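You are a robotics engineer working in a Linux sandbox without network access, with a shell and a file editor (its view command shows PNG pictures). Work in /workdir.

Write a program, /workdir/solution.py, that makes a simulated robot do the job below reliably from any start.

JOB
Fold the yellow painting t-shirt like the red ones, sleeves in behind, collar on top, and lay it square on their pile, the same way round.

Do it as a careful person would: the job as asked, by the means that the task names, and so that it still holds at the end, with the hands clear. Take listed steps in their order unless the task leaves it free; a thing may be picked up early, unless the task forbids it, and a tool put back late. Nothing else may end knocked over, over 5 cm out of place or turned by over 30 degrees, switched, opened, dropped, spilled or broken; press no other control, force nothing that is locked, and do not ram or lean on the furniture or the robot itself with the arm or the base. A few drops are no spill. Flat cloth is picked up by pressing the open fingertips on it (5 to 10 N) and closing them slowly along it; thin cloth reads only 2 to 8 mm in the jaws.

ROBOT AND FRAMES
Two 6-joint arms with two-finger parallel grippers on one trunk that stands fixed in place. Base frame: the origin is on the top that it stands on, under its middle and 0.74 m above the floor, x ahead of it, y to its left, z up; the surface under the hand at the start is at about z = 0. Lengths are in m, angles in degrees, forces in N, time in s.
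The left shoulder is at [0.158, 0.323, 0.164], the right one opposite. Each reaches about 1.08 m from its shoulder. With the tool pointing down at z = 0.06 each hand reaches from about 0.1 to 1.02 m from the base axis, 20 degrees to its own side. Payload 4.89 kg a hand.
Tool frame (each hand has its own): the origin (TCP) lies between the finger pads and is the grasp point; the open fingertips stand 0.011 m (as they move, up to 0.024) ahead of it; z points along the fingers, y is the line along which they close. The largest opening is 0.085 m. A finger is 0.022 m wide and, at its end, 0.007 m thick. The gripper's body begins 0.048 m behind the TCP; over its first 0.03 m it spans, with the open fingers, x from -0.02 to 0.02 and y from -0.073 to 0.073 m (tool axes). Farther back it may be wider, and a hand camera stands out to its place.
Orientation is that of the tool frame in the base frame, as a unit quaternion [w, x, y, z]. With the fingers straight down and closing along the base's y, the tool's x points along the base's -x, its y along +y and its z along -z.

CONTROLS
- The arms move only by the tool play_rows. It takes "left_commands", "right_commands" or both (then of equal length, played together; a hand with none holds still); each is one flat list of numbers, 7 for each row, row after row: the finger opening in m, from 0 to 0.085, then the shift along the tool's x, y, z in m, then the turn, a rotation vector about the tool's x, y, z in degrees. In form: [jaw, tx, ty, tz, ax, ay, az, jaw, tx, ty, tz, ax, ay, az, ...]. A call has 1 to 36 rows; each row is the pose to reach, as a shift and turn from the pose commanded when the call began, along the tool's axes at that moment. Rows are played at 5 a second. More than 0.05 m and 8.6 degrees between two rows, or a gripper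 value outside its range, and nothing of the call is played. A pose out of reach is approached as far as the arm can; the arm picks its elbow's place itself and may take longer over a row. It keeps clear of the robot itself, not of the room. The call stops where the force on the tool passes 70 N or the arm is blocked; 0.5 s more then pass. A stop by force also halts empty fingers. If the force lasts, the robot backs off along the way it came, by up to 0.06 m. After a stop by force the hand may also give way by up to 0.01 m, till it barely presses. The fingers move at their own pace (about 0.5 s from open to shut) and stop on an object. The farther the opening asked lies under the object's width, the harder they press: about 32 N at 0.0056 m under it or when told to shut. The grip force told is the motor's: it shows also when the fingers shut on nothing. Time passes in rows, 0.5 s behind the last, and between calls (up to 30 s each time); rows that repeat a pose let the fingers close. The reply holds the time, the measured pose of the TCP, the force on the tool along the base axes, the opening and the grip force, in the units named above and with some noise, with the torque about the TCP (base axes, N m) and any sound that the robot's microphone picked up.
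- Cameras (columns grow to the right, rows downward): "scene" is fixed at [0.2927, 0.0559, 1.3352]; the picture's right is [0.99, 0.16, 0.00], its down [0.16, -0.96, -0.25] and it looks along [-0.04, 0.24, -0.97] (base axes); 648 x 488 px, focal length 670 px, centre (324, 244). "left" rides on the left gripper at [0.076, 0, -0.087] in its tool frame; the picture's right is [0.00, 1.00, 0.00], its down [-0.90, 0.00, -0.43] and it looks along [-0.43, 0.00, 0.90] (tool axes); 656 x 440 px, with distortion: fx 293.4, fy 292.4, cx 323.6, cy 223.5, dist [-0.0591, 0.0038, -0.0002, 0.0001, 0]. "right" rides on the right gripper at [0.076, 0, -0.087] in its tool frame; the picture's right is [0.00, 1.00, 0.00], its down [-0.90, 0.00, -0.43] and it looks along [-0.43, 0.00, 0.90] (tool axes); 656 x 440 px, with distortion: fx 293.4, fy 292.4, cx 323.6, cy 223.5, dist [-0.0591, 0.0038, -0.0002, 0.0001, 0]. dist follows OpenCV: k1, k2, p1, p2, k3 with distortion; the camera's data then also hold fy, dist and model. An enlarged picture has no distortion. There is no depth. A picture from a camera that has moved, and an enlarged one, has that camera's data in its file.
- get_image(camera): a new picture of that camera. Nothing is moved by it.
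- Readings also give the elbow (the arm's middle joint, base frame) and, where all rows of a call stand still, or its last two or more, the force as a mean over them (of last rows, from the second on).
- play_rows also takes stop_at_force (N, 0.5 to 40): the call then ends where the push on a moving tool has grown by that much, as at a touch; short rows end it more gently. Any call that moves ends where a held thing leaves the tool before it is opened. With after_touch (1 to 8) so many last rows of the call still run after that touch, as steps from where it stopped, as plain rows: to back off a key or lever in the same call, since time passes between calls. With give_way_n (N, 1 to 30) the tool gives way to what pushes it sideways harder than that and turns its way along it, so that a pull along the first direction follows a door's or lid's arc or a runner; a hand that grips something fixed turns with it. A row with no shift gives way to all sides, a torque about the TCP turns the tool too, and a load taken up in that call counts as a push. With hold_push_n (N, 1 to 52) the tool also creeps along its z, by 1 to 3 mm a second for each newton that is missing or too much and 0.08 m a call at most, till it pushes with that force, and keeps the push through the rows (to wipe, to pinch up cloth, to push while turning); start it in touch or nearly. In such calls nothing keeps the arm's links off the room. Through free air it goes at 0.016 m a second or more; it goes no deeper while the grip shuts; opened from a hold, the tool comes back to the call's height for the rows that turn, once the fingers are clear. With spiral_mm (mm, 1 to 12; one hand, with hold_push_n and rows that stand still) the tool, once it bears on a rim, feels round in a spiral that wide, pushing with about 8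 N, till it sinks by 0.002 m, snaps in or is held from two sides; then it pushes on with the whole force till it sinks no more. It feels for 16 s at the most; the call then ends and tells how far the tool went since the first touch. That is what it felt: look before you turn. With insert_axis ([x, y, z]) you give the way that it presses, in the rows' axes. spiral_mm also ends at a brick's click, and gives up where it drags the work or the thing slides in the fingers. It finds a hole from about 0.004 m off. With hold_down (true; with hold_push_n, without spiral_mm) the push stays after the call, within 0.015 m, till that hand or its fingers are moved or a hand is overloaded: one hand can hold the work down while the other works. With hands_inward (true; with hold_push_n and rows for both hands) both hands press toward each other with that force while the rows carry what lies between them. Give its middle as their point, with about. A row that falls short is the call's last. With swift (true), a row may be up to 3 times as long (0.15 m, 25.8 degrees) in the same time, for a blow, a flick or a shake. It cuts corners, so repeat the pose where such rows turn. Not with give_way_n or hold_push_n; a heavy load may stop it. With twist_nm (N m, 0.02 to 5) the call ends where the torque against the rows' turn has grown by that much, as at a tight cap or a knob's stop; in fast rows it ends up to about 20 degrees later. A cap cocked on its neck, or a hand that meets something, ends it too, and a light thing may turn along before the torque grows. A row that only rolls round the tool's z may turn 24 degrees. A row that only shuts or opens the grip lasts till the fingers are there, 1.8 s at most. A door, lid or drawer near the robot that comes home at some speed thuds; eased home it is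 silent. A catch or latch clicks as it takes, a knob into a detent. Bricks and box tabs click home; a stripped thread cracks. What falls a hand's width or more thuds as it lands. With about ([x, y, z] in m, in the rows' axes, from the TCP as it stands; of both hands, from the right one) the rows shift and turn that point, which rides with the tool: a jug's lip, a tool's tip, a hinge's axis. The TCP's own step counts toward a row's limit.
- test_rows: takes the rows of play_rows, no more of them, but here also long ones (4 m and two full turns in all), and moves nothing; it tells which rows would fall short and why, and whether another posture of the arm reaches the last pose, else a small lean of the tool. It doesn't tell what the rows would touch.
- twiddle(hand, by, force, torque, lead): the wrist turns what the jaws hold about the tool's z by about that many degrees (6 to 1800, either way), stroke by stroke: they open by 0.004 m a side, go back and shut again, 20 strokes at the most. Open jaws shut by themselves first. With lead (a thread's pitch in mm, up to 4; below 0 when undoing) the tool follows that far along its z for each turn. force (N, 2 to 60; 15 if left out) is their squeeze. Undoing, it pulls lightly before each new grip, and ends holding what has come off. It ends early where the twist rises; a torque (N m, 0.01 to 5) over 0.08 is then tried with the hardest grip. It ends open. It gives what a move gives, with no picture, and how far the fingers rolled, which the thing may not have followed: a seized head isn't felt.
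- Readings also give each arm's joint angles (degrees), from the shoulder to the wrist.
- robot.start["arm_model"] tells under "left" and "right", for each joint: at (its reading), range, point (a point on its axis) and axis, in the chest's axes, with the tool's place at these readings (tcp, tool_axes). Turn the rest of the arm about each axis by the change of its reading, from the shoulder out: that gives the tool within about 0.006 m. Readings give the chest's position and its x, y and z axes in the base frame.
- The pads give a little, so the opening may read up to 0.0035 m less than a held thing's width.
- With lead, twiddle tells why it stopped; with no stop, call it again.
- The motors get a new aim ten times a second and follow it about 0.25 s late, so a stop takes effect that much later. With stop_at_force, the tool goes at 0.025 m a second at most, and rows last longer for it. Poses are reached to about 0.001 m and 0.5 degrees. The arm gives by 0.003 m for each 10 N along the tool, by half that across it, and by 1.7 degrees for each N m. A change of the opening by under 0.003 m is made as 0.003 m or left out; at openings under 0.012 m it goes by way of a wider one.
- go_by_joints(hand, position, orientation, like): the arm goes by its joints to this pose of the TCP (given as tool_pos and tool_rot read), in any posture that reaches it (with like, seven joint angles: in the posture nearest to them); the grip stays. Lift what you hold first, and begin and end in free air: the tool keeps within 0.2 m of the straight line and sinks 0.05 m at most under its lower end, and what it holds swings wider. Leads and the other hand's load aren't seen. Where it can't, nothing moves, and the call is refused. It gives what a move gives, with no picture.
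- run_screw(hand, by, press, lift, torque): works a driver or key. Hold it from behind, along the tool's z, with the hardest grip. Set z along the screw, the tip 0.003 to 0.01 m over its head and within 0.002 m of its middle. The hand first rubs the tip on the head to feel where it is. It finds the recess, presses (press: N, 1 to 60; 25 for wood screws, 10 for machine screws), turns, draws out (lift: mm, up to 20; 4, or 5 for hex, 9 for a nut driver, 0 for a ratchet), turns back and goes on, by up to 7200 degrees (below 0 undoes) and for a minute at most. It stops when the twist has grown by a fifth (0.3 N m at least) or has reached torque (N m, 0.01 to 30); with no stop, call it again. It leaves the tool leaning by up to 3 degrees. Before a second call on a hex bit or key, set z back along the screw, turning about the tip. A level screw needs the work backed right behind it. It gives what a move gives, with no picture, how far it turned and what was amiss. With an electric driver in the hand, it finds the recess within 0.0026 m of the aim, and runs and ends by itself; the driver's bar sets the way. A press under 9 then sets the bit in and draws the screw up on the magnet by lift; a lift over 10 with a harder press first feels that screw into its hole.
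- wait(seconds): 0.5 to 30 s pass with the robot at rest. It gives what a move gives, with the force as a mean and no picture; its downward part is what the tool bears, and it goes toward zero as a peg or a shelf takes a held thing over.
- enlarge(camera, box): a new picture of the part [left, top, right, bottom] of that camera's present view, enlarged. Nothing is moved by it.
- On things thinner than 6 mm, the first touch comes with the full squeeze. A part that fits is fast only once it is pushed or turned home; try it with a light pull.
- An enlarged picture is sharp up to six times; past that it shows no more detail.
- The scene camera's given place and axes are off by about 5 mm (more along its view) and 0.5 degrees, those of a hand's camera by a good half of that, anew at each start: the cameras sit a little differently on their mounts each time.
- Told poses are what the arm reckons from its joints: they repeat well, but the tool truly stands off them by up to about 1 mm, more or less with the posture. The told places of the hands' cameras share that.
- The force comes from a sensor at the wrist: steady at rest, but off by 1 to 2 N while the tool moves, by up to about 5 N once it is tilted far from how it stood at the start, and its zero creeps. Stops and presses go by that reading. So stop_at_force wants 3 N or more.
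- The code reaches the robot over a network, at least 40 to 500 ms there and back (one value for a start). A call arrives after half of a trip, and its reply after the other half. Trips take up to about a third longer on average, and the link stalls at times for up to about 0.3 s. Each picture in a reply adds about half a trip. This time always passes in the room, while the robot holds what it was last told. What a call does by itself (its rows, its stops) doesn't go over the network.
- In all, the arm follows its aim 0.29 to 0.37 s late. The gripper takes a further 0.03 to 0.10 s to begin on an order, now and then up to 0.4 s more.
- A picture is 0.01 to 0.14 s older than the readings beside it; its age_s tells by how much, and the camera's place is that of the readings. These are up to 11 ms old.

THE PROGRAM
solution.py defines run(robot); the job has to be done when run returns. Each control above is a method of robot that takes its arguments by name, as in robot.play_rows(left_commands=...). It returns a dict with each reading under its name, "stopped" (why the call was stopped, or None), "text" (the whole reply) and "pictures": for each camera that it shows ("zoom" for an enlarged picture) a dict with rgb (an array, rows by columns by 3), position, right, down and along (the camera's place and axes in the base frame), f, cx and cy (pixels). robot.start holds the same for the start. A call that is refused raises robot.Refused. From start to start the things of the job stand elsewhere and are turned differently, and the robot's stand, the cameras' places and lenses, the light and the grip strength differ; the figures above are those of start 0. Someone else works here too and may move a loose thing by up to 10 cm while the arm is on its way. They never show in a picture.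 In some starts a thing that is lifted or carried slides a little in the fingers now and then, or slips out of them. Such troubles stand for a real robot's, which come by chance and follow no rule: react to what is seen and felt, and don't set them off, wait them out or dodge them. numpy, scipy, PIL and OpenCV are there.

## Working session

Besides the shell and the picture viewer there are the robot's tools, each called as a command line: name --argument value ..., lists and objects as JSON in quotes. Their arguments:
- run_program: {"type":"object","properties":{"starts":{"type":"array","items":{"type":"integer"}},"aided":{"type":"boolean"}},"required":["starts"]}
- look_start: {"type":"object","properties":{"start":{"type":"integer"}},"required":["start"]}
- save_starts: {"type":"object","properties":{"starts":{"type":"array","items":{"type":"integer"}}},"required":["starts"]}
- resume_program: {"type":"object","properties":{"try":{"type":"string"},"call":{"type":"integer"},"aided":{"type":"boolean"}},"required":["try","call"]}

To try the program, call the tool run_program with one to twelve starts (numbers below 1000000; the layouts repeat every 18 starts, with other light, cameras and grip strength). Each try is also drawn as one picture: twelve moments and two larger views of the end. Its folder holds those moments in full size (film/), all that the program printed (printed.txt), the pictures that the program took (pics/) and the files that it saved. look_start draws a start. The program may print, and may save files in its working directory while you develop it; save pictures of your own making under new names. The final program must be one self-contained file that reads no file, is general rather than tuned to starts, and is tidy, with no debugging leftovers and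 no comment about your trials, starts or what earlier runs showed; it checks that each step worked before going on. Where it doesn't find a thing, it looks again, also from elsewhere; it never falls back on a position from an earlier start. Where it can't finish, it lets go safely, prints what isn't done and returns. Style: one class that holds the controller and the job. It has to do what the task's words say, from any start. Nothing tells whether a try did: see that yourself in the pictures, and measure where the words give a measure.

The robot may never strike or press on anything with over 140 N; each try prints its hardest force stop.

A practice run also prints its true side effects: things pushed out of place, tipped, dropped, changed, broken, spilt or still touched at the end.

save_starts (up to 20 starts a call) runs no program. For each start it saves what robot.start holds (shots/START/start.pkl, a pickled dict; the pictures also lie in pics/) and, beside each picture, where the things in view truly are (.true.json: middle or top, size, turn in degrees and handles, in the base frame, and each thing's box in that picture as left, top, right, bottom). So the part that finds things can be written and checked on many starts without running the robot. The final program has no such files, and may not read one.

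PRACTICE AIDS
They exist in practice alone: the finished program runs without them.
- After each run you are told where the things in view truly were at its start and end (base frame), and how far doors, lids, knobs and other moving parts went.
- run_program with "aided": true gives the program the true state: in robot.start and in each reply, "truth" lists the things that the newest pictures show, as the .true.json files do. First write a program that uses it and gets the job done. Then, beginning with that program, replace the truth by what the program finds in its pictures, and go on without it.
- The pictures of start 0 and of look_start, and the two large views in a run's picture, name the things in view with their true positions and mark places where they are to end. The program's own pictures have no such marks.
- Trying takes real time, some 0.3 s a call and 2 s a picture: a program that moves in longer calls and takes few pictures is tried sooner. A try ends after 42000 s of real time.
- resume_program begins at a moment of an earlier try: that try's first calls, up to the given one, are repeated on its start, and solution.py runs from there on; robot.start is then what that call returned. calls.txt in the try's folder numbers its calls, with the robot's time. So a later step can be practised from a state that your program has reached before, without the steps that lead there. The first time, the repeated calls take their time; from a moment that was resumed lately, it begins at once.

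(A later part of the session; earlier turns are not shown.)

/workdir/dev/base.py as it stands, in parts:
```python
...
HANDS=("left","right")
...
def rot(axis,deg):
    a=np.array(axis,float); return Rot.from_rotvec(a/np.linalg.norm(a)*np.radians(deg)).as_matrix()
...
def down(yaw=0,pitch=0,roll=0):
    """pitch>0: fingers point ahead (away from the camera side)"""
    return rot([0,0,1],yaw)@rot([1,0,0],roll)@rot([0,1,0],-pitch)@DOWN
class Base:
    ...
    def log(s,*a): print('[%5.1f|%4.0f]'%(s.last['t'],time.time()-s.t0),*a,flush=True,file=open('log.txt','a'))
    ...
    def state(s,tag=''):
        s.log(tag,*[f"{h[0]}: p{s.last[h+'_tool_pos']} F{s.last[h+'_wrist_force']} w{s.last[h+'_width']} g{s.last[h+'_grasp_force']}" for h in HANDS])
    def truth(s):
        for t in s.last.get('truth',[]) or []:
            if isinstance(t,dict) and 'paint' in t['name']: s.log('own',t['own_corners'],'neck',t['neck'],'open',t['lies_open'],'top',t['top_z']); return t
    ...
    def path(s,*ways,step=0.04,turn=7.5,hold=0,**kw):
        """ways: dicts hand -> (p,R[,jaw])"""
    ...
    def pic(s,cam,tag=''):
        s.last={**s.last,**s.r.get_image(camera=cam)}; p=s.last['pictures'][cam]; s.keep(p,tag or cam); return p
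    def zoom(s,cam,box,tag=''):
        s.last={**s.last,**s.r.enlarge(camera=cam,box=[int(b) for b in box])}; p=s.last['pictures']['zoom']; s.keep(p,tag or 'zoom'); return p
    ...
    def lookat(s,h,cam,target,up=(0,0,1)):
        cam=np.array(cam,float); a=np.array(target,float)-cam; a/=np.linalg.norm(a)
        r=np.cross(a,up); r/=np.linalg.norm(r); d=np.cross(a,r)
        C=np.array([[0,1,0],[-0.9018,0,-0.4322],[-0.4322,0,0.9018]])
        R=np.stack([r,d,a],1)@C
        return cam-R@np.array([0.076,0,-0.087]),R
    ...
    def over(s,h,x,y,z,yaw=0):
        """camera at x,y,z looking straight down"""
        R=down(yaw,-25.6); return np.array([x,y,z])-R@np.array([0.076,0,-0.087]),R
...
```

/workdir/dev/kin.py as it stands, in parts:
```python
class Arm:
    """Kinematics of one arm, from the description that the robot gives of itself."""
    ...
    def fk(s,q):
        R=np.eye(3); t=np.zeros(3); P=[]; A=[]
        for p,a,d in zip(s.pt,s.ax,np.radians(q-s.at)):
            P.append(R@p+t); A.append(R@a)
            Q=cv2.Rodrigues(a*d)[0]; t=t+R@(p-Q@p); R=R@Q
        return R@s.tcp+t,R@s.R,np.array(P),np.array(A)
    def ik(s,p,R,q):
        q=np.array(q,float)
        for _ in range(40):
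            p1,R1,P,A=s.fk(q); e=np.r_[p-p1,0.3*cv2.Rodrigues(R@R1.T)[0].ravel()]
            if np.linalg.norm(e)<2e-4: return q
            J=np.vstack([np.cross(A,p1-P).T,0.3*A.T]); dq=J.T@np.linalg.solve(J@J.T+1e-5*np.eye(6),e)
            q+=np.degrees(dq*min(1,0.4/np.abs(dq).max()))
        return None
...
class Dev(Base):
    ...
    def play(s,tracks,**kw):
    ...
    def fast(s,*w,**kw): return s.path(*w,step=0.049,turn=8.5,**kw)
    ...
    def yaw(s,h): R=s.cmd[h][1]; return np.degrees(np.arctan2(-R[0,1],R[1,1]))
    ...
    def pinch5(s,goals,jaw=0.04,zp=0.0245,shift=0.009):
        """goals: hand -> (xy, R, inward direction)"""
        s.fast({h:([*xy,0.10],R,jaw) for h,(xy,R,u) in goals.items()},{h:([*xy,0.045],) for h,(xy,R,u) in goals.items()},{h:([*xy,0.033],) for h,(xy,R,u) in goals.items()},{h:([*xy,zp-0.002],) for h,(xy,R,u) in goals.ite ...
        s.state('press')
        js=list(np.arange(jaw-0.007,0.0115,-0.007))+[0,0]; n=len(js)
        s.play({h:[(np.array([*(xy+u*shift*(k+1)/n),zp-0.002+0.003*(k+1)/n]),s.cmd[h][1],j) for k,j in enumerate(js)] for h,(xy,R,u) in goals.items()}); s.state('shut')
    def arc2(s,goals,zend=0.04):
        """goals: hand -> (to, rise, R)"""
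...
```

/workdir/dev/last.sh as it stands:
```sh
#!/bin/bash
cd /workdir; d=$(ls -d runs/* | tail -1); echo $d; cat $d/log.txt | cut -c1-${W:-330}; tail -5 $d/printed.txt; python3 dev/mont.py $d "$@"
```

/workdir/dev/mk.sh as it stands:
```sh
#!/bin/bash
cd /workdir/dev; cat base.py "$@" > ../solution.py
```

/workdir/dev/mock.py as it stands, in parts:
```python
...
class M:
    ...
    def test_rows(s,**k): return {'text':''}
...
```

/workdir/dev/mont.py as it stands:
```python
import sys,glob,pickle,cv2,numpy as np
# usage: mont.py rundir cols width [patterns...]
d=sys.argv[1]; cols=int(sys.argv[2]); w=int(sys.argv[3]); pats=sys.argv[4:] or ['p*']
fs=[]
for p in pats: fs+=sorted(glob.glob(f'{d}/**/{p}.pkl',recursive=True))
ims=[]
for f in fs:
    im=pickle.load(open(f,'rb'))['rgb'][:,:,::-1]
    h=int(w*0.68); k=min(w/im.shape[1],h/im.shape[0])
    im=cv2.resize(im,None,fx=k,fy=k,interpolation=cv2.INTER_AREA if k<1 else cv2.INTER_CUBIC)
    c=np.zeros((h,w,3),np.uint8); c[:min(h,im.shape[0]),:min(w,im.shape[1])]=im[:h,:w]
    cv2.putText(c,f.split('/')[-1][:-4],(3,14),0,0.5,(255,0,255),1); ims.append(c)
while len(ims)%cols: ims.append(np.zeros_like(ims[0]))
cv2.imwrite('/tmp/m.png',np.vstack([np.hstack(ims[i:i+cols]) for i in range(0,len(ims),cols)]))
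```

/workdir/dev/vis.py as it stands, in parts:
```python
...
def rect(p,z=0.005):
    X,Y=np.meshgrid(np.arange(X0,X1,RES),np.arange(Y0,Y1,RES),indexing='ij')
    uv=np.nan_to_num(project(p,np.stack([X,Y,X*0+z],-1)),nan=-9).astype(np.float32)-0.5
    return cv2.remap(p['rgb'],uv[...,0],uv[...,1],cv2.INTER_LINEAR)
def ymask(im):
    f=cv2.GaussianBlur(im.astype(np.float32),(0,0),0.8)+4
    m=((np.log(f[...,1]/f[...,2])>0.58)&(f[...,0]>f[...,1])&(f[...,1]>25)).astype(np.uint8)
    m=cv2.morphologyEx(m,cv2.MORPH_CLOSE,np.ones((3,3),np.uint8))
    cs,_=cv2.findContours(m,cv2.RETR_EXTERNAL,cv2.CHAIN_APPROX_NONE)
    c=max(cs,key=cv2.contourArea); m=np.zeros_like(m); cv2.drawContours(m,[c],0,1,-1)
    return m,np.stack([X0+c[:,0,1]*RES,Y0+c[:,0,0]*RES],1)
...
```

```bash
cd /workdir; python3 - <<'EOF'
import json,glob,pickle
out={}
for i in range(18):
    seen={};sh=None
    for f in glob.glob(f'/workdir/shots/{i}/pics/*.true.json'):
        for t in (json.load(open(f))['things'] or []):
            if 'red t' in t['name'] and t['centre'][2]>0.02: seen=t
            if 'paint' in t['name']: sh=t
    print(i,seen and (seen['centre'],{k:v for k,v in seen.items() if 'turn' in k or 'yaw' in k}), sh and (sh['centre'][:2],sh['own_corners'][3][:2]))
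print(seen)
EOF
```

```text
0 ([0.31, 0.433, 0.031], {'yaw': 85.0}) ([0.231, 0.147], [0.141, 0.188])
1 ([0.325, 0.494, 0.031], {'yaw': 61.0}) ([0.223, 0.215], [0.185, 0.306])
2 ([0.321, 0.476, 0.031], {'yaw': 113.0}) ([0.33, 0.189], [0.298, 0.282])
3 ([0.269, -0.588, 0.031], {'yaw': -88.0}) ([0.266, -0.272], [0.335, -0.342])
4 ([0.428, 0.465, 0.031], {'yaw': 93.0}) ([0.312, 0.205], [0.256, 0.286])
5 ([0.292, 0.461, 0.031], {'yaw': 93.0}) ([0.312, 0.192], [0.23, 0.247])
6 ([0.297, 0.518, 0.031], {'yaw': 111.0}) ([0.236, 0.192], [0.174, 0.27])
7 ([0.255, -0.633, 0.031], {'yaw': -67.0}) ([0.275, -0.308], [0.345, -0.378])
8 ([0.392, 0.479, 0.031], {'yaw': 92.0}) ([0.301, 0.173], [0.231, 0.242])
9 ([0.336, 0.504, 0.031], {'yaw': 109.0}) ([0.335, 0.201], [0.282, 0.284])
10 ([0.313, 0.511, 0.031], {'yaw': 66.0}) ([0.182, 0.187], [0.124, 0.267])
11 ([0.239, -0.676, 0.031], {'yaw': -62.0}) ([0.286, -0.419], [0.367, -0.476])
12 ([0.33, 0.444, 0.031], {'yaw': 74.0}) ([0.207, 0.162], [0.153, 0.245])
13 ([0.294, 0.497, 0.031], {'yaw': 108.0}) ([0.334, 0.178], [0.292, 0.268])
14 ([0.324, 0.462, 0.031], {'yaw': 117.0}) ([0.158, 0.15], [0.072, 0.199])
15 ([0.369, 0.607, 0.031], {'yaw': 123.0}) ([0.316, 0.325], [0.252, 0.4])
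16 ([0.387, 0.447, 0.031], {'yaw': 69.0}) ([0.215, 0.122], [0.125, 0.162])
17 ([0.352, 0.467, 0.031], {'yaw': 93.0}) ([0.183, 0.163], [0.15, 0.256])
{'name': 'folded red t-shirt', 'centre': [0.352, 0.467, 0.031], 'size': [0.189, 0.229, 0.021], 'yaw': 93.0, 'tilt': 0, 'foot_top_z': [0.021, 0.042], 'box': [206, 26, 372, 218]}
```

```bash
cd /workdir/dev; cat > fit.py <<'EOF'
from scipy.spatial import cKDTree
from scipy.optimize import least_squares
def seg(a,b,n): return np.linspace(a,b,n)
HALF=np.vstack([seg((0,0.01),(0,0.14),8),seg((0.02,0.1515),(0.21,0.1515),12),seg((0.395,0.13),(0.43,0.062),7),seg((0.416,0.035),(0.412,0.01),2)])
BODY=np.vstack([HALF,HALF*[1,-1]])
def frame(x):
    return np.array(x[:2]),np.array([[np.cos(x[2]),np.sin(x[2])],[-np.sin(x[2]),np.cos(x[2])]])
def fit(c,x0,T=BODY):
    tree=cKDTree(c)
    def res(x): o,A=frame(x); return tree.query(o+T@A)[0]
    x=np.array(x0,float)
    for f in (0.03,0.006): x=least_squares(res,x,loss='cauchy',f_scale=f,diff_step=None,x_scale=[1,1,4]).x
    return x,res(x)
class Dev2(Dev):
    def ok(s,*ways):
        args={}
        for h in {h for w in ways for h in w}:
            p0,R0=s.cmd[h]; p,R=p0,R0; rows=[]
            for w in ways:
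                g=list(w.get(h,()))+[None]*2
                p=p if g[0] is None else np.array(g[0],float); R=R if g[1] is None else g[1]
                rows+=[float(s.jaw[h]),*map(float,R0.T@(p-p0)),*map(float,np.degrees(Rot.from_matrix(R0.T@R).as_rotvec()))]
            args[h+'_commands']=rows
        t=s.r.test_rows(**args)['text']
        if 'short' in t: s.log('test:',t[:200])
        return 'short' not in t
    def look(s,tag):
        s.fast({h:s.lean(h,[max(0.25,s.cmd[h][0][0]),s.cmd[h][0][1],max(0.14,s.cmd[h][0][2])],s.yaw(h)) for h in HANDS},{'left':([0.45,0.2,0.25],down(-90)),'right':([0.42,-0.25,0.2],down(90))},{'left':s.over('left',0.52,0.0,0.56),'right':([0.42,-0.42,0.2],down(90))})
        p=s.pic('left',tag); s.truth(); s.zoom('left',[170,0,480,270],tag+'z'); return ymask(rect(p,0.008))[1]
EOF
cat > e10.py <<'EOF'
def run(robot):
    s=Dev2(robot); s.state(); s.jaw={h:0.04 for h in HANDS}
    c=ymask(rect(s.pic('left'),0.008))[1]
    x,r=fit(c,[0.11,0,0]); s.log(x,np.round(r*1000)); o,A=frame(x); ax,e=A; yaw=np.degrees(x[2])
    W=lambda a,b:o+a*ax+b*e
    for sg,near_,far_ in ((1,'left','right'),(-1,'right','left')):
        L=(c-o)@A.T; L[:,1]*=sg
        hem=L[np.abs(L[:,0]-0.028)<0.006][:,1].max()
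        up=L[L[:,0]>0.26]; k=up[up[:,1]>up[:,1].max()-0.012].mean(0); s.log('hem',hem,'sleeve',k)
        G={near_:(W(0.025,sg*(hem-0.005)),down(yaw+180),-sg*e),far_:(W(k[0],sg*(k[1]-0.005)),down(yaw+180),-sg*e)}
        s.fast({'left':([0.45,0.2,0.25],down(-90)),'right':([0.42,-0.25,0.2],down(90))},{near_:([0.25,sg*0.2,0.14],rot([0,1,0],15)@down(-sg*170)),far_:([0.48,-sg*0.05,0.16],down(sg*170))})
        s.pinch5(G)
        for lean in (0,10,20,30,40):
            T={near_:(W(0.025,sg*(2*0.083-(hem-0.025)+0.007)),0.022,rot([*e,0],lean)@down(yaw+180)),
               far_:(W(k[0],sg*(2*0.093-(k[1]-0.025)+0.007)),0.55*(k[1]-0.12),rot([*ax,0],sg*20)@down(yaw+180))}
            arc=s.arc2(T,0.038)
            rel=[{h:(arc[-1][h][0]+[*(-sg*e*a),b],arc[-1][h][1],0.03) for h in HANDS} for a,b in((0.002,0),(0.004,0),(0.006,0.001),(0.025,0.005),(0.045,0.01),(0.05,0.05))]
            if s.ok(*arc,*rel): break
        s.log('lean',lean); s.fast(*arc); s.state('folded'); s.pic(near_,'hold'); s.fast(*rel)
        s.fast({near_:([0.25,sg*0.1,0.14],),far_:([0.45,-sg*0.1,0.14],)})
        c=s.look('side')
        L=(c-o)@A.T; s.log('outline',[(a,np.round(L[np.abs(L[:,0]-a)<0.004][:,1].min(),3),np.round(L[np.abs(L[:,0]-a)<0.004][:,1].max(),3)) for a in (0.03,0.1,0.2,0.3,0.37)])
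EOF
./mk.sh vis.py kin.py fit.py e10.py;  python3 mock.py 0.53 -0.0 0.39 0 0.42 -0.42 0.2 70 /workdir/runs/011_start0/p02_flat.pkl; head -5 /tmp/mock/log.txt
```

```text
[  9.5|   0] shut l: p[0.1312, 0.138, 0.0255] F[0, 0, 0] w0.005 g0 r: p[0.4252, 0.1922, 0.0255] F[0, 0, 0] w0.005 g0
[  9.5|   0] lean 0
[ 11.4|   0] folded l: p[0.1325, 0.05, 0.038] F[0, 0, 0] w0.005 g0 r: p[0.4277, 0.0242, 0.038] F[0, 0, 0] w0.005 g0

[  0.0|   0]  l: p[0.53, -0.0, 0.39] F[0, 0, 0] w0.005 g0 r: p[0.42, -0.42, 0.2] F[0, 0, 0] w0.005 g0
[  0.0|   0] [0.10820876 0.0016391  0.01438928] [ 6.  6.  5.  3.  1.  1.  1.  0.  1.  1.  1.  0.  1.  1.  1.  1.  2.  2.
  2.  2. 18. 17. 18. 18. 18. 17. 14.  1.  0.  6.  4.  3.  3.  3.  2.  0.
  0.  2.  1.  1.  1.  1.  1.  0.  1.  2.  3.  3.  3. 16. 16. 16. 15. 16.
 17. 17.  3.  2.]Traceback (most recent call last):
  File "/workdir/dev/mock.py", line 34, in <module>
    try: G['run'](m)
         ~~~~~~~~^^^
  File "/workdir/solution.py", line 271, in run
    c=s.look('side')
  File "/workdir/solution.py", line 249, in look
    s.fast({h:s.lean(h,[max(0.25,s.cmd[h][0][0]),s.cmd[h][0][1],max(0.14,s.cmd[h][0][2])],s.yaw(h)) for h in HANDS},{'left':([0.45,0.2,0.25],down(-90)),'right':([0.42,-0.25,0.2],down(90))},{'left':s.over('left',0.52,0.0,0.56),'right':([0.42,-0.42,0.2],down(90))})
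    ~~~~~~^^^^^^^^^^^^^^^^^^^^^^^^^^^^^^^^^^^^^^^^^^^^^^^^^^^^^^^^^^^^^^^^^^^^^^^^^^^^^^^^^^^^^^^^^^^^^^^^^^^^^^^^^^^^^^^^^^^^^^^^^^^^^^^^^^^^^^^^^^^^^^^^^^^^^^^^^^^^^^^^^^^^^^^^^^^^^^^^^^^^^^^^^^^^^^^^^^^^^^^^^^^^^^^^^^^^^^^^^^^^^^^^^^^^^^^^^^^^^^^^^^^^^^^^^^^^^
  File "/workdir/solution.py", line 185, in fast
    def fast(s,*w,**kw): return s.path(*w,step=0.049,turn=8.5,**kw)
                                ~~~~~~^^^^^^^^^^^^^^^^^^^^^^^^^^^^^
  File "/workdir/solution.py", line 67, in path
    return s.play(tr,**kw)
           ~~~~~~^^^^^^^^^
  File "/workdir/solution.py", line 164, in play
    if q1 is None: raise Exception(f'{h} out of reach at {p}')
                   ^^^^^^^^^^^^^^^^^^^^^^^^^^^^^^^^^^^^^^^^^^^
Exception: left out of reach at [0.55094781 0.         0.44870205]
```

```bash
cd /workdir/dev; cat > /tmp/t.py <<'EOF'
import runpy,pickle,numpy as np
G=runpy.run_path('/workdir/solution.py'); globals().update(G)
p=pickle.load(open('/workdir/runs/011_start0/p02_flat.pkl','rb'))
c=ymask(rect(p,0.004))[1]; x,r=fit(c,[0.11,0,0]); o,A=frame(x); L=(c-o)@A.T
for w in np.arange(-0.16,0.161,0.01):
    k=L[np.abs(L[:,1]-w)<0.0015]; print(round(w,2),np.round([k[:,0].min(),k[:,0].max()],3))
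t=[t for t in p['truth'] if 'paint' in t['name']][0]; print((np.array(t['own_corners']+[t['neck']])[:,:2]-o)@A.T)
EOF
python3 /tmp/t.py | tr '\n' ' '
```

```text
-0.16 [0.255 0.363] -0.15 [0.001 0.371] -0.14 [-0.001  0.375] -0.13 [-0.001  0.379] -0.12 [-0.001  0.385] -0.11 [0.001 0.392] -0.1 [0.002 0.396] -0.09 [0.002 0.4  ] -0.08 [0.002 0.404] -0.07 [0.002 0.408] -0.06 [0.002 0.414] -0.05 [0.002 0.42 ] -0.04 [0.004 0.424] -0.03 [0.004 0.42 ] -0.02 [0.004 0.418] -0.01 [0.004 0.416] 0.0 [0.004 0.416] 0.01 [0.004 0.415] 0.02 [0.005 0.417] 0.03 [0.005 0.417] 0.04 [0.005 0.421] 0.05 [0.005 0.425] 0.06 [0.003 0.415] 0.07 [-0.001  0.411] 0.08 [-0.001  0.403] 0.09 [-0.001  0.399] 0.1 [-0.001  0.393] 0.11 [-0.001  0.389] 0.12 [-0.001  0.383] 0.13 [-0.003  0.377] 0.14 [-0.    0.37] 0.15 [0.006 0.362] 0.16 [0.25  0.354] [[ 1.86331833e-04 -1.47057465e-01]  [ 1.25896056e-02  1.42849691e-01]  [ 3.48091976e-01  2.02070969e-01]  [ 3.11728045e-01 -2.03641571e-01]  [ 4.16481634e-01  7.49744895e-03]] 
```

```bash
cd /workdir/dev; python3 - <<'EOF'
t=open('fit.py').read()
t=t.replace("seg((0.395,0.13),(0.43,0.062),7),seg((0.416,0.035),(0.412,0.01),2)","seg((0.378,0.13),(0.415,0.06),7),seg((0.419,0.03),(0.415,0.01),2)")
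t=t.replace("{'left':s.over('left',0.52,0.0,0.56),","{'left':s.over('left',0.44,0.0,0.52)+(0.085,),")
t=t.replace("[170,0,480,270]","[160,10,490,310]")
open('fit.py','w').write(t)
EOF
./mk.sh vis.py kin.py fit.py e10.py;  python3 mock.py 0.53 -0.0 0.39 0 0.42 -0.42 0.2 70 /workdir/runs/011_start0/p02_flat.pkl
```

```text
[ 32.1|   0] folded l: p[0.4097, 0.0071, 0.038] F[0, 0, 0] w0.005 g0 r: p[0.1337, -0.0433, 0.038] F[0, 0, 0] w0.005 g0
[ 41.2|   0] own [[0.13, 0.15, 0], [0.13, -0.15, 0], [0.42, 0.25, 0], [0.42, -0.25, 0]] neck [0.5, 0, 0] open 1 top 0
[ 41.2|   0] outline [(0.03, np.float64(-0.153), np.float64(0.151)), (0.1, np.float64(-0.151), np.float64(0.151)), (0.2, np.float64(-0.154), np.float64(0.154)), (0.3, np.float64(-0.222), np.float64(0.196)), (0.37, np.float64(-0.149), np.float64(0.139))]
```

resume_program --try "011_start0" --call 53 --aided true

```text
start 0: the program ran to its end; ended at 154 s after 23 calls; force stops 0; side effects: none; picture: runs/014_start0/film.png
truly, at the start (base frame, m): painting t-shirt middle [0.231, 0.147, 0.026], its own corners (two of the hem, then the upper outer ends) [[0.212, 0.146, 0.001], [0.266, 0.107, 0.001], [0.301, 0.082, 0.005], [0.141, 0.188, 0.001]], the middle of its top edge [0.277, 0.042, 0.001], 24% lying open; teal box left front ear middle [0.47, 0.622, 0.002], turned to -0.0 degrees (shut 90.0, open 0.0); teal box left side middle [0.382, 0.622, 0.002], turned to 0.0 degrees (shut 90.0, open 0.0); teal box front wall middle [0.468, 0.745, 0.002], turned to -0.0 degrees (shut 90.0, open 0.0); teal box wall top middle [0.493, 0.745, 0.002], turned to -0.0 degrees (shut 90.0, open 0.0); teal box inner wall middle [0.517, 0.745, 0.002], turned to 0.0 degrees (shut 90.0, open 0.0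); teal box middle [0.382, 0.745, 0.002], turned 90.0 degrees; teal box left back ear middle [0.297, 0.622, 0.002], turned to 0.0 degrees (shut 90.0, open 0.0); teal box back wall middle [0.296, 0.745, 0.002], turned to -0.0 degrees (shut 90.0, open 0.0); folded red t-shirt middle [0.31, 0.433, 0.031], turned 85.0 degrees; teal box right front ear middle [0.47, 0.868, 0.002], turned to -0.0 degrees (shut 90.0, open 0.0); folded red t-shirt middle [0.3, 0.435, 0.01], turned 83.0 degrees; teal box left lid wing middle [0.213, 0.632, 0.002], turned to 0.0 degrees (shut 90.0, open 0.0); teal box right side middle [0.382, 0.868, 0.002], turned to 0.0 degrees (shut 90.0, open 0.0); teal box lid middle [0.216, 0.745, 0.002], turned to -0.0 degrees (shut 90.0, open 0.0); teal box right back ear middle [0.297, 0.868, 0.002], turned to 0.0 degrees (shut 90.0, open 0.0)
truly, at the end (base frame, m): painting t-shirt middle [0.321, 0.005, 0.008], its own corners (two of the hem, then the upper outer ends) [[0.109, -0.028, 0.011], [0.121, 0.011, 0.013], [0.44, 0.019, 0.021], [0.407, -0.007, 0.017]], the middle of its top edge [0.519, 0.012, 0.002], 56% lying open
truly, parts that move: teal box left front ear turns from 90 (shut) to 0 (open) degrees: -0 at the start, -0 to -0 on the way, -0 at the end; teal box left side turns from 90 (shut) to 0 (open) degrees: 0 at the start, 0 to 0 on the way, 0 at the end; teal box front wall turns from 90 (shut) to 0 (open) degrees: -0 at the start, -0 to -0 on the way, -0 at the end; teal box wall top turns from 90 (shut) to 0 (open) degrees: -0 at the start, -0 to -0 on the way, -0 at the end; teal box inner wall turns from 90 (shut) to 0 (open) degrees: 0 at the start, 0 to 0 on the way, 0 at the end; teal box left back ear turns from 90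 (shut) to 0 (open) degrees: 0 at the start, 0 to 0 on the way, 0 at the end; teal box back wall turns from 90 (shut) to 0 (open) degrees: -0 at the start, -0 to -0 on the way, -0 at the end; teal box right front ear turns from 90 (shut) to 0 (open) degrees: -0 at the start, -0 to -0 on the way, -0 at the end
```

```bash
cd /workdir; W=260 dev/last.sh 2 600 'p*hold*' 'p*z'
```

```text
runs/014_start0
[110.1|   0]  l: p[0.5314, 0.0002, 0.388] F[-1.3, -0.6, -1.3] w0.0403 g0.2 r: p[0.4205, -0.4206, 0.2] F[0.1, 0.4, -0.1] w0.0403 g0.2
[110.1|   1] [0.1082458  0.0015144  0.00988458] [6. 6. 4. 3. 1. 1. 1. 1. 1. 1. 1. 1. 0. 1. 2. 2. 2. 1. 3. 3. 3. 2. 3. 3.
 4. 3. 2. 4. 3. 6. 4. 3. 3. 3. 3. 1. 1. 2. 1. 1. 1. 1. 1. 1. 2. 2. 2. 2.
 2. 1. 1. 1. 2. 2. 4. 4. 2. 1.]
[110.1|   1] hem 0.15026322014738824 sleeve [0.32102276 0.2016927 ]
[118.1|  14] press l: p[0.1305, 0.1445, 0.0253] F[-1.7, 0.4, 5.8] w0.0408 g1.0 r: p[0.4275, 0.2027, 0.0264] F[-0.3, 0.3, 6.5] w0.0408 g1.3
[120.0|  43] shut l: p[0.1312, 0.1356, 0.0271] F[-1.6, 1.4, 3.0] w0.0036 g31.3 r: p[0.4278, 0.1937, 0.0288] F[-0.5, 1.9, 5.1] w0.0036 g31.9
[120.0|  46] lean 0
[122.2|  81] folded l: p[0.1314, 0.0475, 0.0386] F[-0.6, 1.2, 0.2] w0.0036 g31.7 r: p[0.4286, 0.0218, 0.0388] F[-0.4, 0.8, 0.5] w0.0031 g31.8
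[131.6| 115] own [[0.1, -0.143, 0.013], [0.121, 0.015, 0.013], [0.437, 0.003, 0.024], [0.418, -0.199, 0.003]] neck [0.521, 0.014, 0.002] open 0.75 top 0.037
[131.6| 116] outline [(0.03, np.float64(-0.148), np.float64(0.078)), (0.1, np.float64(-0.149), np.float64(0.089)), (0.2, np.float64(-0.152), np.float64(0.099)), (0.3, np.float64(-0.223), np.float64(0.103)), (0.37, np.float64(-0.145), np.float64(0.105))]
[131.6| 116] hem 0.14780129728034547 sleeve [0.2998534  0.21626662]
[139.8| 129] press l: p[0.4099, -0.2085, 0.026] F[-1.8, -0.2, 6.7] w0.04 g1.3 r: p[0.1346, -0.1394, 0.0246] F[-1.8, -0.2, 6.2] w0.0408 g0.6
[141.7| 160] shut l: p[0.41, -0.1996, 0.0278] F[0.3, -1.1, 4.7] w0.006 g4.5 r: p[0.1343, -0.131, 0.0266] F[0.6, -1.1, 4.3] w0.0031 g12.2
[141.7| 162] lean 0
[143.8| 191] folded l: p[0.4069, 0.0019, 0.039] F[0.5, -0.4, -0.2] w0.0029 g31.8 r: p[0.1331, -0.0474, 0.0381] F[0.1, -0.1, 0.0] w0.0031 g12.0
[153.3| 229] own [[0.109, -0.028, 0.011], [0.121, 0.011, 0.013], [0.44, 0.019, 0.021], [0.407, -0.007, 0.017]] neck [0.519, 0.012, 0.002] open 0.56 top 0.039
[153.3| 229] outline [(0.03, np.float64(-0.09), np.float64(0.074)), (0.1, np.float64(-0.094), np.float64(0.087)), (0.2, np.float64(-0.1), np.float64(0.099)), (0.3, np.float64(-0.103), np.float64(0.104)), (0.37, np.float64(-0.101), np.float64(0.107))]
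```

View /tmp/m.png

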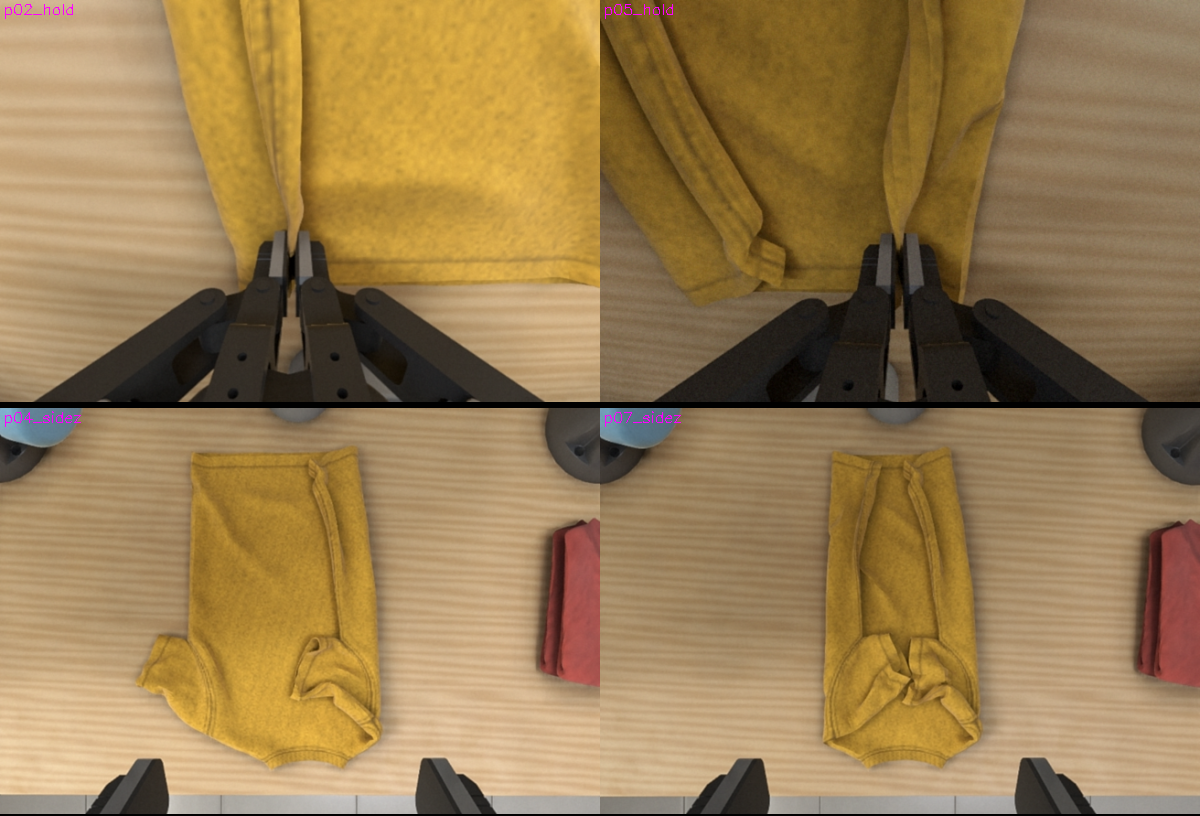

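```bash
cd /workdir/dev; sed -e 's/2\*0.093/2*0.085/; s/2\*0.083/2*0.082/' e10.py | sed -e "s/        c=s.look('side')/        if sg==1: continue\n        c=s.look('side')/" -e "s/ s.pic(near_,'hold');//" > e11.py; cat >> e11.py <<'EOF'
    S={'left':1,'right':-1}; G={}; top=L[:,0].max()
    for h,sg in S.items():
        k=L[(L[:,0]>0.015)&(L[:,0]<0.03)][:,1]; w=(k*sg).max()-0.024; s0=L[np.abs(L[:,1]*sg-w)<0.008][:,0].min(); G[h]=(s0,w*sg)
    s.log(G,top)
    s.fast({'left':([0.4,0.2,0.25],down(-90)),'right':([0.4,-0.2,0.2],down(90))})
    for roll in (0,8,16):
        P={h:(W(G[h][0]+0.005,G[h][1]),rot([*ax,0],-S[h]*roll)@down(yaw-90*S[h]),ax) for h in S}
        if s.ok({h:([*P[h][0],0.1],P[h][1]) for h in S},{h:([*P[h][0],0.023],) for h in S}): break
    s.log('roll',roll); s.pinch5(P)
    for roll in (roll,16,24):
        T={h:(W(2*(top-0.229)-(G[h][0]+0.025)-0.014+0.012,G[h][1]),0.11,rot([*e,0],35)@rot([*ax,0],-S[h]*roll)@down(yaw-90*S[h])) for h in S}
        arc=s.arc2(T,0.052)
        rel=[{h:(arc[-1][h][0]+[*(ax*a),b],arc[-1][h][1],0.03) for h in HANDS} for a,b in((0.002,0),(0.004,0),(0.006,0.001),(0.025,0.004),(0.045,0.01),(0.05,0.05))]
        if s.ok(*arc,*rel): break
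    s.log('roll',roll); s.fast(*arc); s.state('folded'); s.fast(*rel)
    c=s.look('packet'); L=(c-o)@A.T; s.log(L.min(0),L.max(0))
EOF
./mk.sh vis.py kin.py fit.py e11.py;  python3 mock.py 0.53 -0.0 0.39 0 0.42 -0.42 0.2 70 /workdir/runs/011_start0/p02_flat.pkl
```

```text
[ 46.7|   0] folded l: p[0.4672, 0.1341, 0.052] F[0, 0, 0] w0.005 g0 r: p[0.4741, -0.1221, 0.052] F[0, 0, 0] w0.005 g0
[ 53.3|   1] own [[0.13, 0.15, 0], [0.13, -0.15, 0], [0.42, 0.25, 0], [0.42, -0.25, 0]] neck [0.5, 0, 0] open 1 top 0
[ 53.3|   1] [-0.00217094 -0.22435086] [0.42338378 0.20726506]
```

resume_program --try "011_start0" --call 53 --aided true

```text
start 0: the program ran to its end; ended at 167 s after 28 calls; force stops 0; side effects: none; picture: runs/015_start0/film.png
truly, at the start (base frame, m): painting t-shirt middle [0.231, 0.147, 0.026], its own corners (two of the hem, then the upper outer ends) [[0.212, 0.146, 0.001], [0.266, 0.107, 0.001], [0.301, 0.082, 0.005], [0.141, 0.188, 0.001]], the middle of its top edge [0.277, 0.042, 0.001], 24% lying open; teal box left front ear middle [0.47, 0.622, 0.002], turned to -0.0 degrees (shut 90.0, open 0.0); teal box left side middle [0.382, 0.622, 0.002], turned to 0.0 degrees (shut 90.0, open 0.0); teal box front wall middle [0.468, 0.745, 0.002], turned to -0.0 degrees (shut 90.0, open 0.0); teal box wall top middle [0.493, 0.745, 0.002], turned to -0.0 degrees (shut 90.0, open 0.0); teal box inner wall middle [0.517, 0.745, 0.002], turned to 0.0 degrees (shut 90.0, open 0.0); teal box middle [0.382, 0.745, 0.002], turned 90.0 degrees; teal box left back ear middle [0.297, 0.622, 0.002], turned to 0.0 degrees (shut 90.0, open 0.0); teal box back wall middle [0.296, 0.745, 0.002], turned to -0.0 degrees (shut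 90.0, open 0.0); folded red t-shirt middle [0.31, 0.433, 0.031], turned 85.0 degrees; teal box right front ear middle [0.47, 0.868, 0.002], turned to -0.0 degrees (shut 90.0, open 0.0); folded red t-shirt middle [0.3, 0.435, 0.01], turned 83.0 degrees; teal box left lid wing middle [0.213, 0.632, 0.002], turned to 0.0 degrees (shut 90.0, open 0.0); teal box right side middle [0.382, 0.868, 0.002], turned to 0.0 degrees (shut 90.0, open 0.0); teal box lid middle [0.216, 0.745, 0.002], turned to -0.0 degrees (shut 90.0, open 0.0); teal box right back ear middle [0.297, 0.868, 0.002], turned to 0.0 degrees (shut 90.0, open 0.0)
truly, at the end (base frame, m): painting t-shirt middle [0.388, 0.006, 0.014], its own corners (two of the hem, then the upper outer ends) [[0.468, -0.015, 0.012], [0.461, 0.016, 0.007], [0.428, 0.015, 0.012], [0.401, 0.019, 0.016]], the middle of its top edge [0.511, 0.012, 0.002], 30% lying open
truly, parts that move: teal box left front ear turns from 90 (shut) to 0 (open) degrees: -0 at the start, -0 to -0 on the way, -0 at the end; teal box left side turns from 90 (shut) to 0 (open) degrees: 0 at the start, 0 to 0 on the way, 0 at the end; teal box front wall turns from 90 (shut) to 0 (open) degrees: -0 at the start, -0 to -0 on the way, -0 at the end; teal box wall top turns from 90 (shut) to 0 (open) degrees: -0 at the start, -0 to -0 on the way, -0 at the end; teal box inner wall turns from 90 (shut) to 0 (open) degrees: 0 at the start, 0 to 0 on the way, 0 at the end; teal box left back ear turns from 90 (shut) to 0 (open) degrees: 0 at the start, 0 to 0 on the way, 0 at the end; teal box back wall turns from 90 (shut) to 0 (open) degrees: -0 at the start, -0 to -0 on the way, -0 at the end; teal box right front ear turns from 90 (shut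) to 0 (open) degrees: -0 at the start, -0 to -0 on the way, -0 at the end
```

```bash
cd /workdir; W=260 dev/last.sh 2 600 'p*z' | tail -12; tail -3 runs/015_start0/calls.txt
```

```text
[135.4| 144] lean 0
[137.9| 176] folded l: p[0.4109, 0.0177, 0.0391] F[1.3, 0.6, 0.1] w0.0031 g32.0 r: p[0.1327, -0.0389, 0.0384] F[-0.4, -0.6, -0.2] w0.0031 g11.8
[147.4| 209] own [[0.11, -0.014, 0.01], [0.118, 0.007, 0.013], [0.43, 0.015, 0.02], [0.403, 0.017, 0.021]] neck [0.518, 0.011, 0.002] open 0.53 top 0.04
[147.4| 210] outline [(0.03, np.float64(-0.086), np.float64(0.072)), (0.1, np.float64(-0.089), np.float64(0.083)), (0.2, np.float64(-0.093), np.float64(0.093)), (0.3, np.float64(-0.096), np.float64(0.098)), (0.37, np.float64(-0.084), np.float64(0.104))]
[147.4| 210] {'left': (np.float64(-0.009829898840343307), np.float64(0.04595316023965828)), 'right': (np.float64(-0.004659886601598189), np.float64(-0.062112263265061994))} 0.4182013592733397
[150.8| 212] roll 0
[154.1| 222] press l: p[0.1022, 0.0452, 0.026] F[0.7, 2.1, 9.1] w0.0408 g1.8 r: p[0.109, -0.0595, 0.0258] F[1.2, -0.7, 8.8] w0.0395 g1.5
[156.7| 264] shut l: p[0.1109, 0.0452, 0.0282] F[-1.5, 1.1, 5.7] w0.0031 g28.3 r: p[0.1176, -0.0588, 0.0279] F[-1.0, -2.7, 7.1] w0.0031 g23.2
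[156.7| 266] roll 0
[159.8| 307] folded l: p[0.4685, 0.0493, 0.0519] F[-1.3, -0.9, -1.7] w0.0031 g28.6 r: p[0.4648, -0.0568, 0.0522] F[-0.3, 0.3, 0.0] w0.0031 g23.1
[166.9| 341] own [[0.468, -0.015, 0.012], [0.461, 0.016, 0.007], [0.428, 0.015, 0.012], [0.401, 0.019, 0.016]] neck [0.511, 0.012, 0.002] open 0.3 top 0.049
[166.9| 341] [ 0.17779218 -0.09735679] [0.41153763 0.10569784]
79 166.9 s play_rows
80 167.0 s get_image
81 167.2 s enlarge
```

View /tmp/m.png

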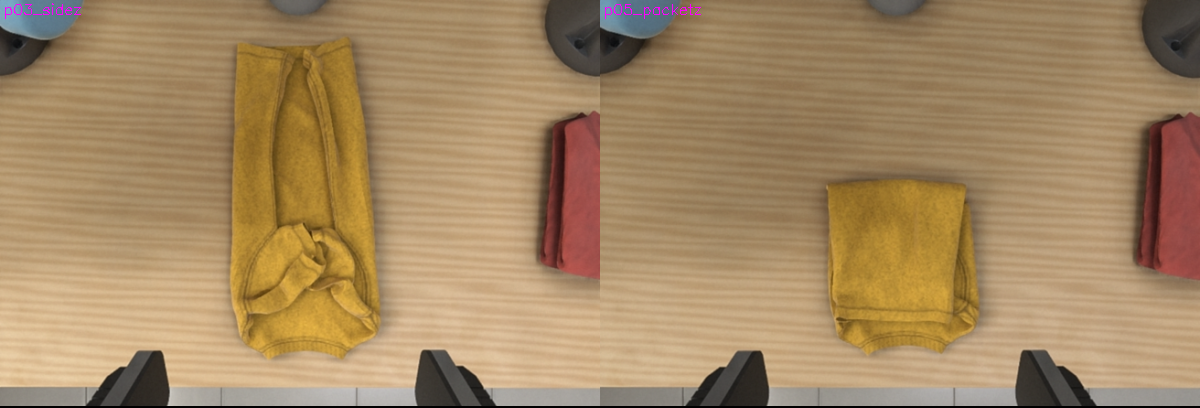

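```bash
cd /workdir/dev; cat > cap.py <<'EOF'
import runpy,pickle,numpy as np,itertools
exec(open('/workdir/dev/base.py').read()); exec(open('/workdir/dev/kin.py').read())
st=pickle.load(open('/workdir/shots/0/start.pkl','rb'))
ARM={h:Arm(st['arm_model'][h],np.array([0,0,0.164])) for h in HANDS}
PILES=[(0.31,0.433,85),(0.325,0.494,61),(0.321,0.476,113),(0.269,-0.588,-88),(0.428,0.465,93),(0.292,0.461,93),(0.297,0.518,111),(0.255,-0.633,-67),(0.392,0.479,92),(0.336,0.504,109),(0.313,0.511,66),(0.239,-0.676,-62),(0.33,0.444,74),(0.294,0.497,108),(0.324,0.462,117),(0.369,0.607,123),(0.387,0.447,69),(0.352,0.467,93)]
def balls(arm,q):
    p,R,P,A=arm.fk(q); n=P[1]-P[0]; n/=np.linalg.norm(n); z=R[:,2]; W=p-0.242*z; a=(W-P[4])/0.1
    C=[(P[0]-[0,0,0.16],P[0],0.07,0),(P[0],P[1]+0.02*n,0.06,0),(P[1],P[2]+0.131*n,0.05,1),(P[2]+0.02*n,P[2]+0.14*n,0.058,1),(P[2],P[3],0.04,2),(P[3]-0.02*n,P[3]+0.12*n,0.04,3),(P[4]-0.01*a,W,0.04,3),(W-0.02*z,p-0.07*z,0.044,4),(p-0.06*z,p+0.012*z,0.018,4),(p+R@[0.076,0,-0.1],p+R@[0.04,0,-0.12],0.028,4)]
    out=[]
    for a_,b,r,k in C:
        m=int(np.linalg.norm(a_-b)/0.03)+2; out.append(np.c_[np.linspace(a_,b,m),np.full(m,r),np.full(m,k)])
    return np.vstack(out)
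def gap(a,b): return (np.linalg.norm(a[:,None,:3]-b[None,:,:3],axis=2)-a[:,None,3]-b[None,:,3]).min()
def own(b,wall=-0.25):
    post=(np.hypot(b[:,0],b[:,1])-b[:,3]-0.035).min()
    return min(post,gap(b[b[:,4]>=4],b[b[:,4]<=1]),(b[:,0]-b[:,3]-wall).min())
def solve(h,p,R):
    arm=ARM[h]; W=p-0.242*R[:,2]-arm.pt[0]; sg=1 if h=='right' else -1
    az=np.degrees(np.arctan2(W[1],W[0])); q=np.array([sg*az-15,10,90,100,90,0.])
    R0=arm.fk(q)[1]; rv=Rot.from_matrix(R0.T@R).as_rotvec()
    p0=arm.fk(q)[0]
    for u in (0.33,0.66,1):
        R1=R0@Rot.from_rotvec(rv*u).as_matrix(); W0=p0-0.242*R0[:,2]; W1=p-0.242*R[:,2]
        q=arm.ik(W0+(W1-W0)*u+0.242*R1[:,2],R1,q)
        if q is None: return None
    q[5]=(q[5]+180)%360-180
    return q if (q[:5]>arm.range[:5,0]).all() and (q[:5]<arm.range[:5,1]).all() else None
EOF
cat > feas.py <<'EOF'
exec(open('/workdir/dev/cap.py').read())
import sys
W=0.07
def cands(h,sg,C,yaw,a,z,wall):
    Z=rot([0,0,1],yaw); out=[]
    tip=np.array([*C,0])+Z@[a-0.1145,sg*W,z]
    cloth=np.c_[np.array([np.array([*C,0])+Z@[a-0.1145,w,zz] for w in(-0.09,-0.04,0,0.04,0.09) for zz in np.arange(0.05,z,0.04)]),np.full((5*len(np.arange(0.05,z,0.04)),2),0.015)]
    for g in (-20,0,20,40,60,80):
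        for pt in (30,45,60,75):
            R=Z@rot([0,0,1],sg*g)@rot([0,1,0],pt)@down(-90*sg); p=tip-0.02*R[:,2]
            q=solve(h,p,R)
            if q is None or q[2]<12: continue
            b=balls(ARM[h],q); c=min(own(b,wall),gap(cloth,b[b[:,4]<=2])+0.01)
            if c>0: out.append((g,pt,b,c))
    return out
for i,(x,y,yaw) in enumerate(PILES):
    yaw-=90; wall=-0.25 if y>0 else -9
    if y<0: sgs={'left':-1,'right':1}
    else: sgs={'left':1,'right':-1}
    line=f'{i} {x,y,yaw}'
    for a,z in ((0,0.26),(0.2,0.065)):
        L,R=(cands(h,sgs[h],(x,y),yaw,a,z,wall) for h in HANDS)
        res=sorted([(round(min(gap(l[2],r[2]),l[3],r[3]),3),l[:2],r[:2]) for l in L for r in R],reverse=True)
        line+=f' | {len(L)},{len(R)} n>.03:{sum(r[0]>0.03 for r in res)} {res[:2]}'
    print(line.replace('np.float64',''),flush=True)
EOF
time python3 feas.py
```

```text
0 (0.31, 0.433, -5) | 5,18 n>.03:6 [((0.035), (-20, 75), (40, 75)), ((0.035), (-20, 75), (40, 60))] | 24,17 n>.03:399 [((0.118), (80, 75), (60, 75)), ((0.118), (80, 75), (60, 60))]
1 (0.325, 0.494, -29) | 24,13 n>.03:25 [((0.047), (20, 60), (0, 75)), ((0.047), (20, 45), (0, 75))] | 24,21 n>.03:455 [((0.116), (60, 75), (40, 75)), ((0.115), (60, 60), (40, 75))]
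2 (0.321, 0.476, 23) | 7,12 n>.03:33 [((0.056), (-20, 75), (80, 75)), ((0.056), (-20, 75), (60, 75))] | 24,6 n>.03:144 [((0.119), (80, 75), (80, 75)), ((0.119), (80, 60), (80, 75))]
3 (0.269, -0.588, -178) | 5,24 n>.03:20 [((0.034), (80, 75), (80, 75)), ((0.034), (80, 75), (80, 60))] | 0,21 n>.03:0 []
4 (0.428, 0.465, 3) | 24,12 n>.03:264 [((0.107), (20, 60), (40, 75)), ((0.106), (20, 45), (40, 75))] | 24,8 n>.03:192 [((0.119), (80, 75), (80, 75)), ((0.118), (80, 75), (80, 60))]
5 (0.292, 0.461, 3) | 3,16 n>.03:0 [((0.019), (-20, 75), (40, 75)), ((0.019), (-20, 75), (40, 60))] | 24,13 n>.03:310 [((0.118), (80, 75), (60, 75)), ((0.118), (80, 60), (60, 75))]
6 (0.297, 0.518, 21) | 5,12 n>.03:11 [((0.042), (-20, 75), (60, 75)), ((0.042), (-20, 75), (40, 75))] | 24,5 n>.03:120 [((0.111), (80, 75), (80, 75)), ((0.111), (80, 60), (80, 75))]
7 (0.255, -0.633, -157) | 0,24 n>.03:0 [] | 0,24 n>.03:0 []
8 (0.392, 0.479, 2) | 24,12 n>.03:127 [((0.088), (0, 75), (40, 75)), ((0.088), (0, 60), (40, 75))] | 24,9 n>.03:216 [((0.119), (80, 75), (80, 75)), ((0.118), (80, 75), (80, 60))]
9 (0.336, 0.504, 19) | 11,12 n>.03:57 [((0.077), (-20, 75), (60, 75)), ((0.074), (-20, 75), (40, 75))] | 24,5 n>.03:120 [((0.119), (80, 75), (80, 75)), ((0.118), (80, 60), (80, 75))]
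10 (0.313, 0.511, -24) | 24,11 n>.03:15 [((0.05), (20, 45), (0, 75)), ((0.05), (0, 60), (0, 75))] | 24,19 n>.03:395 [((0.114), (80, 75), (20, 75)), ((0.114), (80, 60), (20, 75))]
11 (0.239, -0.676, -152) | 0,24 n>.03:0 [] | 0,24 n>.03:0 []
12 (0.33, 0.444, -16) | 15,19 n>.03:26 [((0.052), (-20, 60), (20, 75)), ((0.046), (-20, 60), (40, 75))] | 24,18 n>.03:420 [((0.118), (80, 75), (60, 75)), ((0.118), (80, 60), (60, 75))]
13 (0.294, 0.497, 18) | 4,12 n>.03:4 [((0.031), (-20, 75), (60, 75)), ((0.031), (-20, 75), (40, 75))] | 24,8 n>.03:192 [((0.118), (80, 75), (60, 75)), ((0.118), (80, 60), (60, 75))]
14 (0.324, 0.462, 27) | 8,11 n>.03:33 [((0.061), (-20, 75), (80, 75)), ((0.061), (-20, 75), (80, 60))] | 24,4 n>.03:96 [((0.119), (80, 75), (80, 75)), ((0.118), (80, 75), (80, 60))]
15 (0.369, 0.607, 33) | 24,3 n>.03:72 [((0.09), (0, 30), (80, 75)), ((0.09), (-20, 45), (80, 75))] | 24,0 n>.03:0 []
16 (0.387, 0.447, -21) | 24,18 n>.03:133 [((0.078), (20, 75), (0, 60)), ((0.078), (20, 60), (0, 60))] | 24,18 n>.03:419 [((0.118), (80, 75), (60, 75)), ((0.118), (80, 75), (60, 60))]
17 (0.352, 0.467, 3) | 13,15 n>.03:66 [((0.077), (-20, 60), (40, 75)), ((0.074), (-20, 75), (40, 75))] | 24,12 n>.03:288 [((0.119), (80, 75), (80, 75)), ((0.118), (80, 75), (80, 60))]
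real	0m7.383s
user	0m7.419s
sys	0m0.060s
```

```bash
cd /workdir/dev; cat > e12.py <<'EOF'
def run(robot):
    s=Dev2(robot); s.state(); s.jaw={'left':0.085,'right':0.04}
    p=s.pic('left'); m,c=ymask(rect(p,0.012))
    k=c[(c[:,0]>0.31)&(c[:,0]<0.42)]; y=(k[:,1].min()+k[:,1].max())/2
    k=c[np.abs(c[:,1]-y)<0.003]; k=k[np.argmin(k[:,0])]; s.log(k)
    s.fast({'left':([0.4,0,0.2],down(-90),0.05),'right':s.lookat('right',[0.2,-0.3,0.17],[0.4,0.0,0.2],up=(0,0,-1))+(0.085,)} if 0 else {'left':([0.4,0,0.2],down(-90),0.05),'right':s.lookat('right',[0.55,-0.36,0.2],[0.42,0.03,0.17],up=(0,0,-1))+(0.085,)})
    s.pinch5({'left':(k+[0.008,0],down(-90),np.array([1.,0]))},jaw=0.047,zp=0.0255,shift=0.009); s.zoom('right',[150,0,500,280],'pinchz')
    def tip(x,y,z,pitch,yaw=-90):
        R=rot([0,0,1],yaw+90)@rot([0,1,0],-pitch)@down(-90); return {'left':(np.array([x,y,z])-0.024*R[:,2],R)}
    s.fast(tip(0.33,0,0.07,0),tip(0.40,0,0.15,0),hold=1); s.zoom('right',[150,50,500,350],'halfz')
    s.fast(tip(0.44,0.03,0.27,-20),hold=2); s.state('hang')
    s.zoom('right',[150,90,500,390],'hangz'); s.pic('left','hang')
    s.fast(tip(0.44,0.03,0.27,-55),hold=1); s.zoom('right',[150,90,500,390],'hangz'); s.zoom('scene',[330,300,530,488],'hangz')
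    C=np.array([0.31,0.433]); u=np.array([0.996,-0.087])
    def at(a,h,pitch): return tip(*(C+u*(a-0.1145)),0.042+h,pitch,-95)
    s.fast(tip(0.4,0.35,0.3,-55),{**at(-0.015,0.235,-55),'right':s.lookat('right',[0.45,-0.02,0.22],[0.28,0.43,0.07],up=(0,0,-1))},hold=3); s.state('over')
    s.path(at(0,0.19,-55),at(0.1,0.1,-55),step=0.025); s.zoom('right',[200,110,460,330],'midz')
    s.path(at(0.18,0.03,-65),at(0.20,0.014,-72),step=0.025); s.state('laid'); s.zoom('right',[200,110,460,330],'laidz')
    R=s.cmd['left'][1]; p0=s.cmd['left'][0]
    s.play({'left':[(p0+[a,0,b],R,0.025) for a,b in((0.002,0),(0.004,0),(0.015,0.002),(0.035,0.004),(0.05,0.03),(0.05,0.07))]})
    s.fast({'left':s.over('left',0.36,0.433,0.45)+(0.085,)}); s.zoom('right',[200,110,460,330],'endz'); s.zoom('left',[200,70,450,290],'endz'); s.truth()
EOF
./mk.sh vis.py kin.py fit.py e12.py;  python3 mock.py 0.47 -0.0 0.41 0 0.42 -0.42 0.2 90 /workdir/runs/015_start0/p04_packet.pkl
```

```text
[ 10.7|   0] hang l: p[0.4482, 0.03, 0.2926] F[0, 0, 0] w0.005 g0 r: p[0.5142, -0.2526, 0.2228] F[0, 0, 0] w0.005 g0
[ 16.9|   0] over l: p[0.2006, 0.4426, 0.2908] F[0, 0, 0] w0.005 g0 r: p[0.4092, 0.088, 0.2164] F[0, 0, 0] w0.005 g0
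[ 21.3|   0] laid l: p[0.4179, 0.4236, 0.0634] F[0, 0, 0] w0.005 g0 r: p[0.4092, 0.088, 0.2164] F[0, 0, 0] w0.005 g0
```

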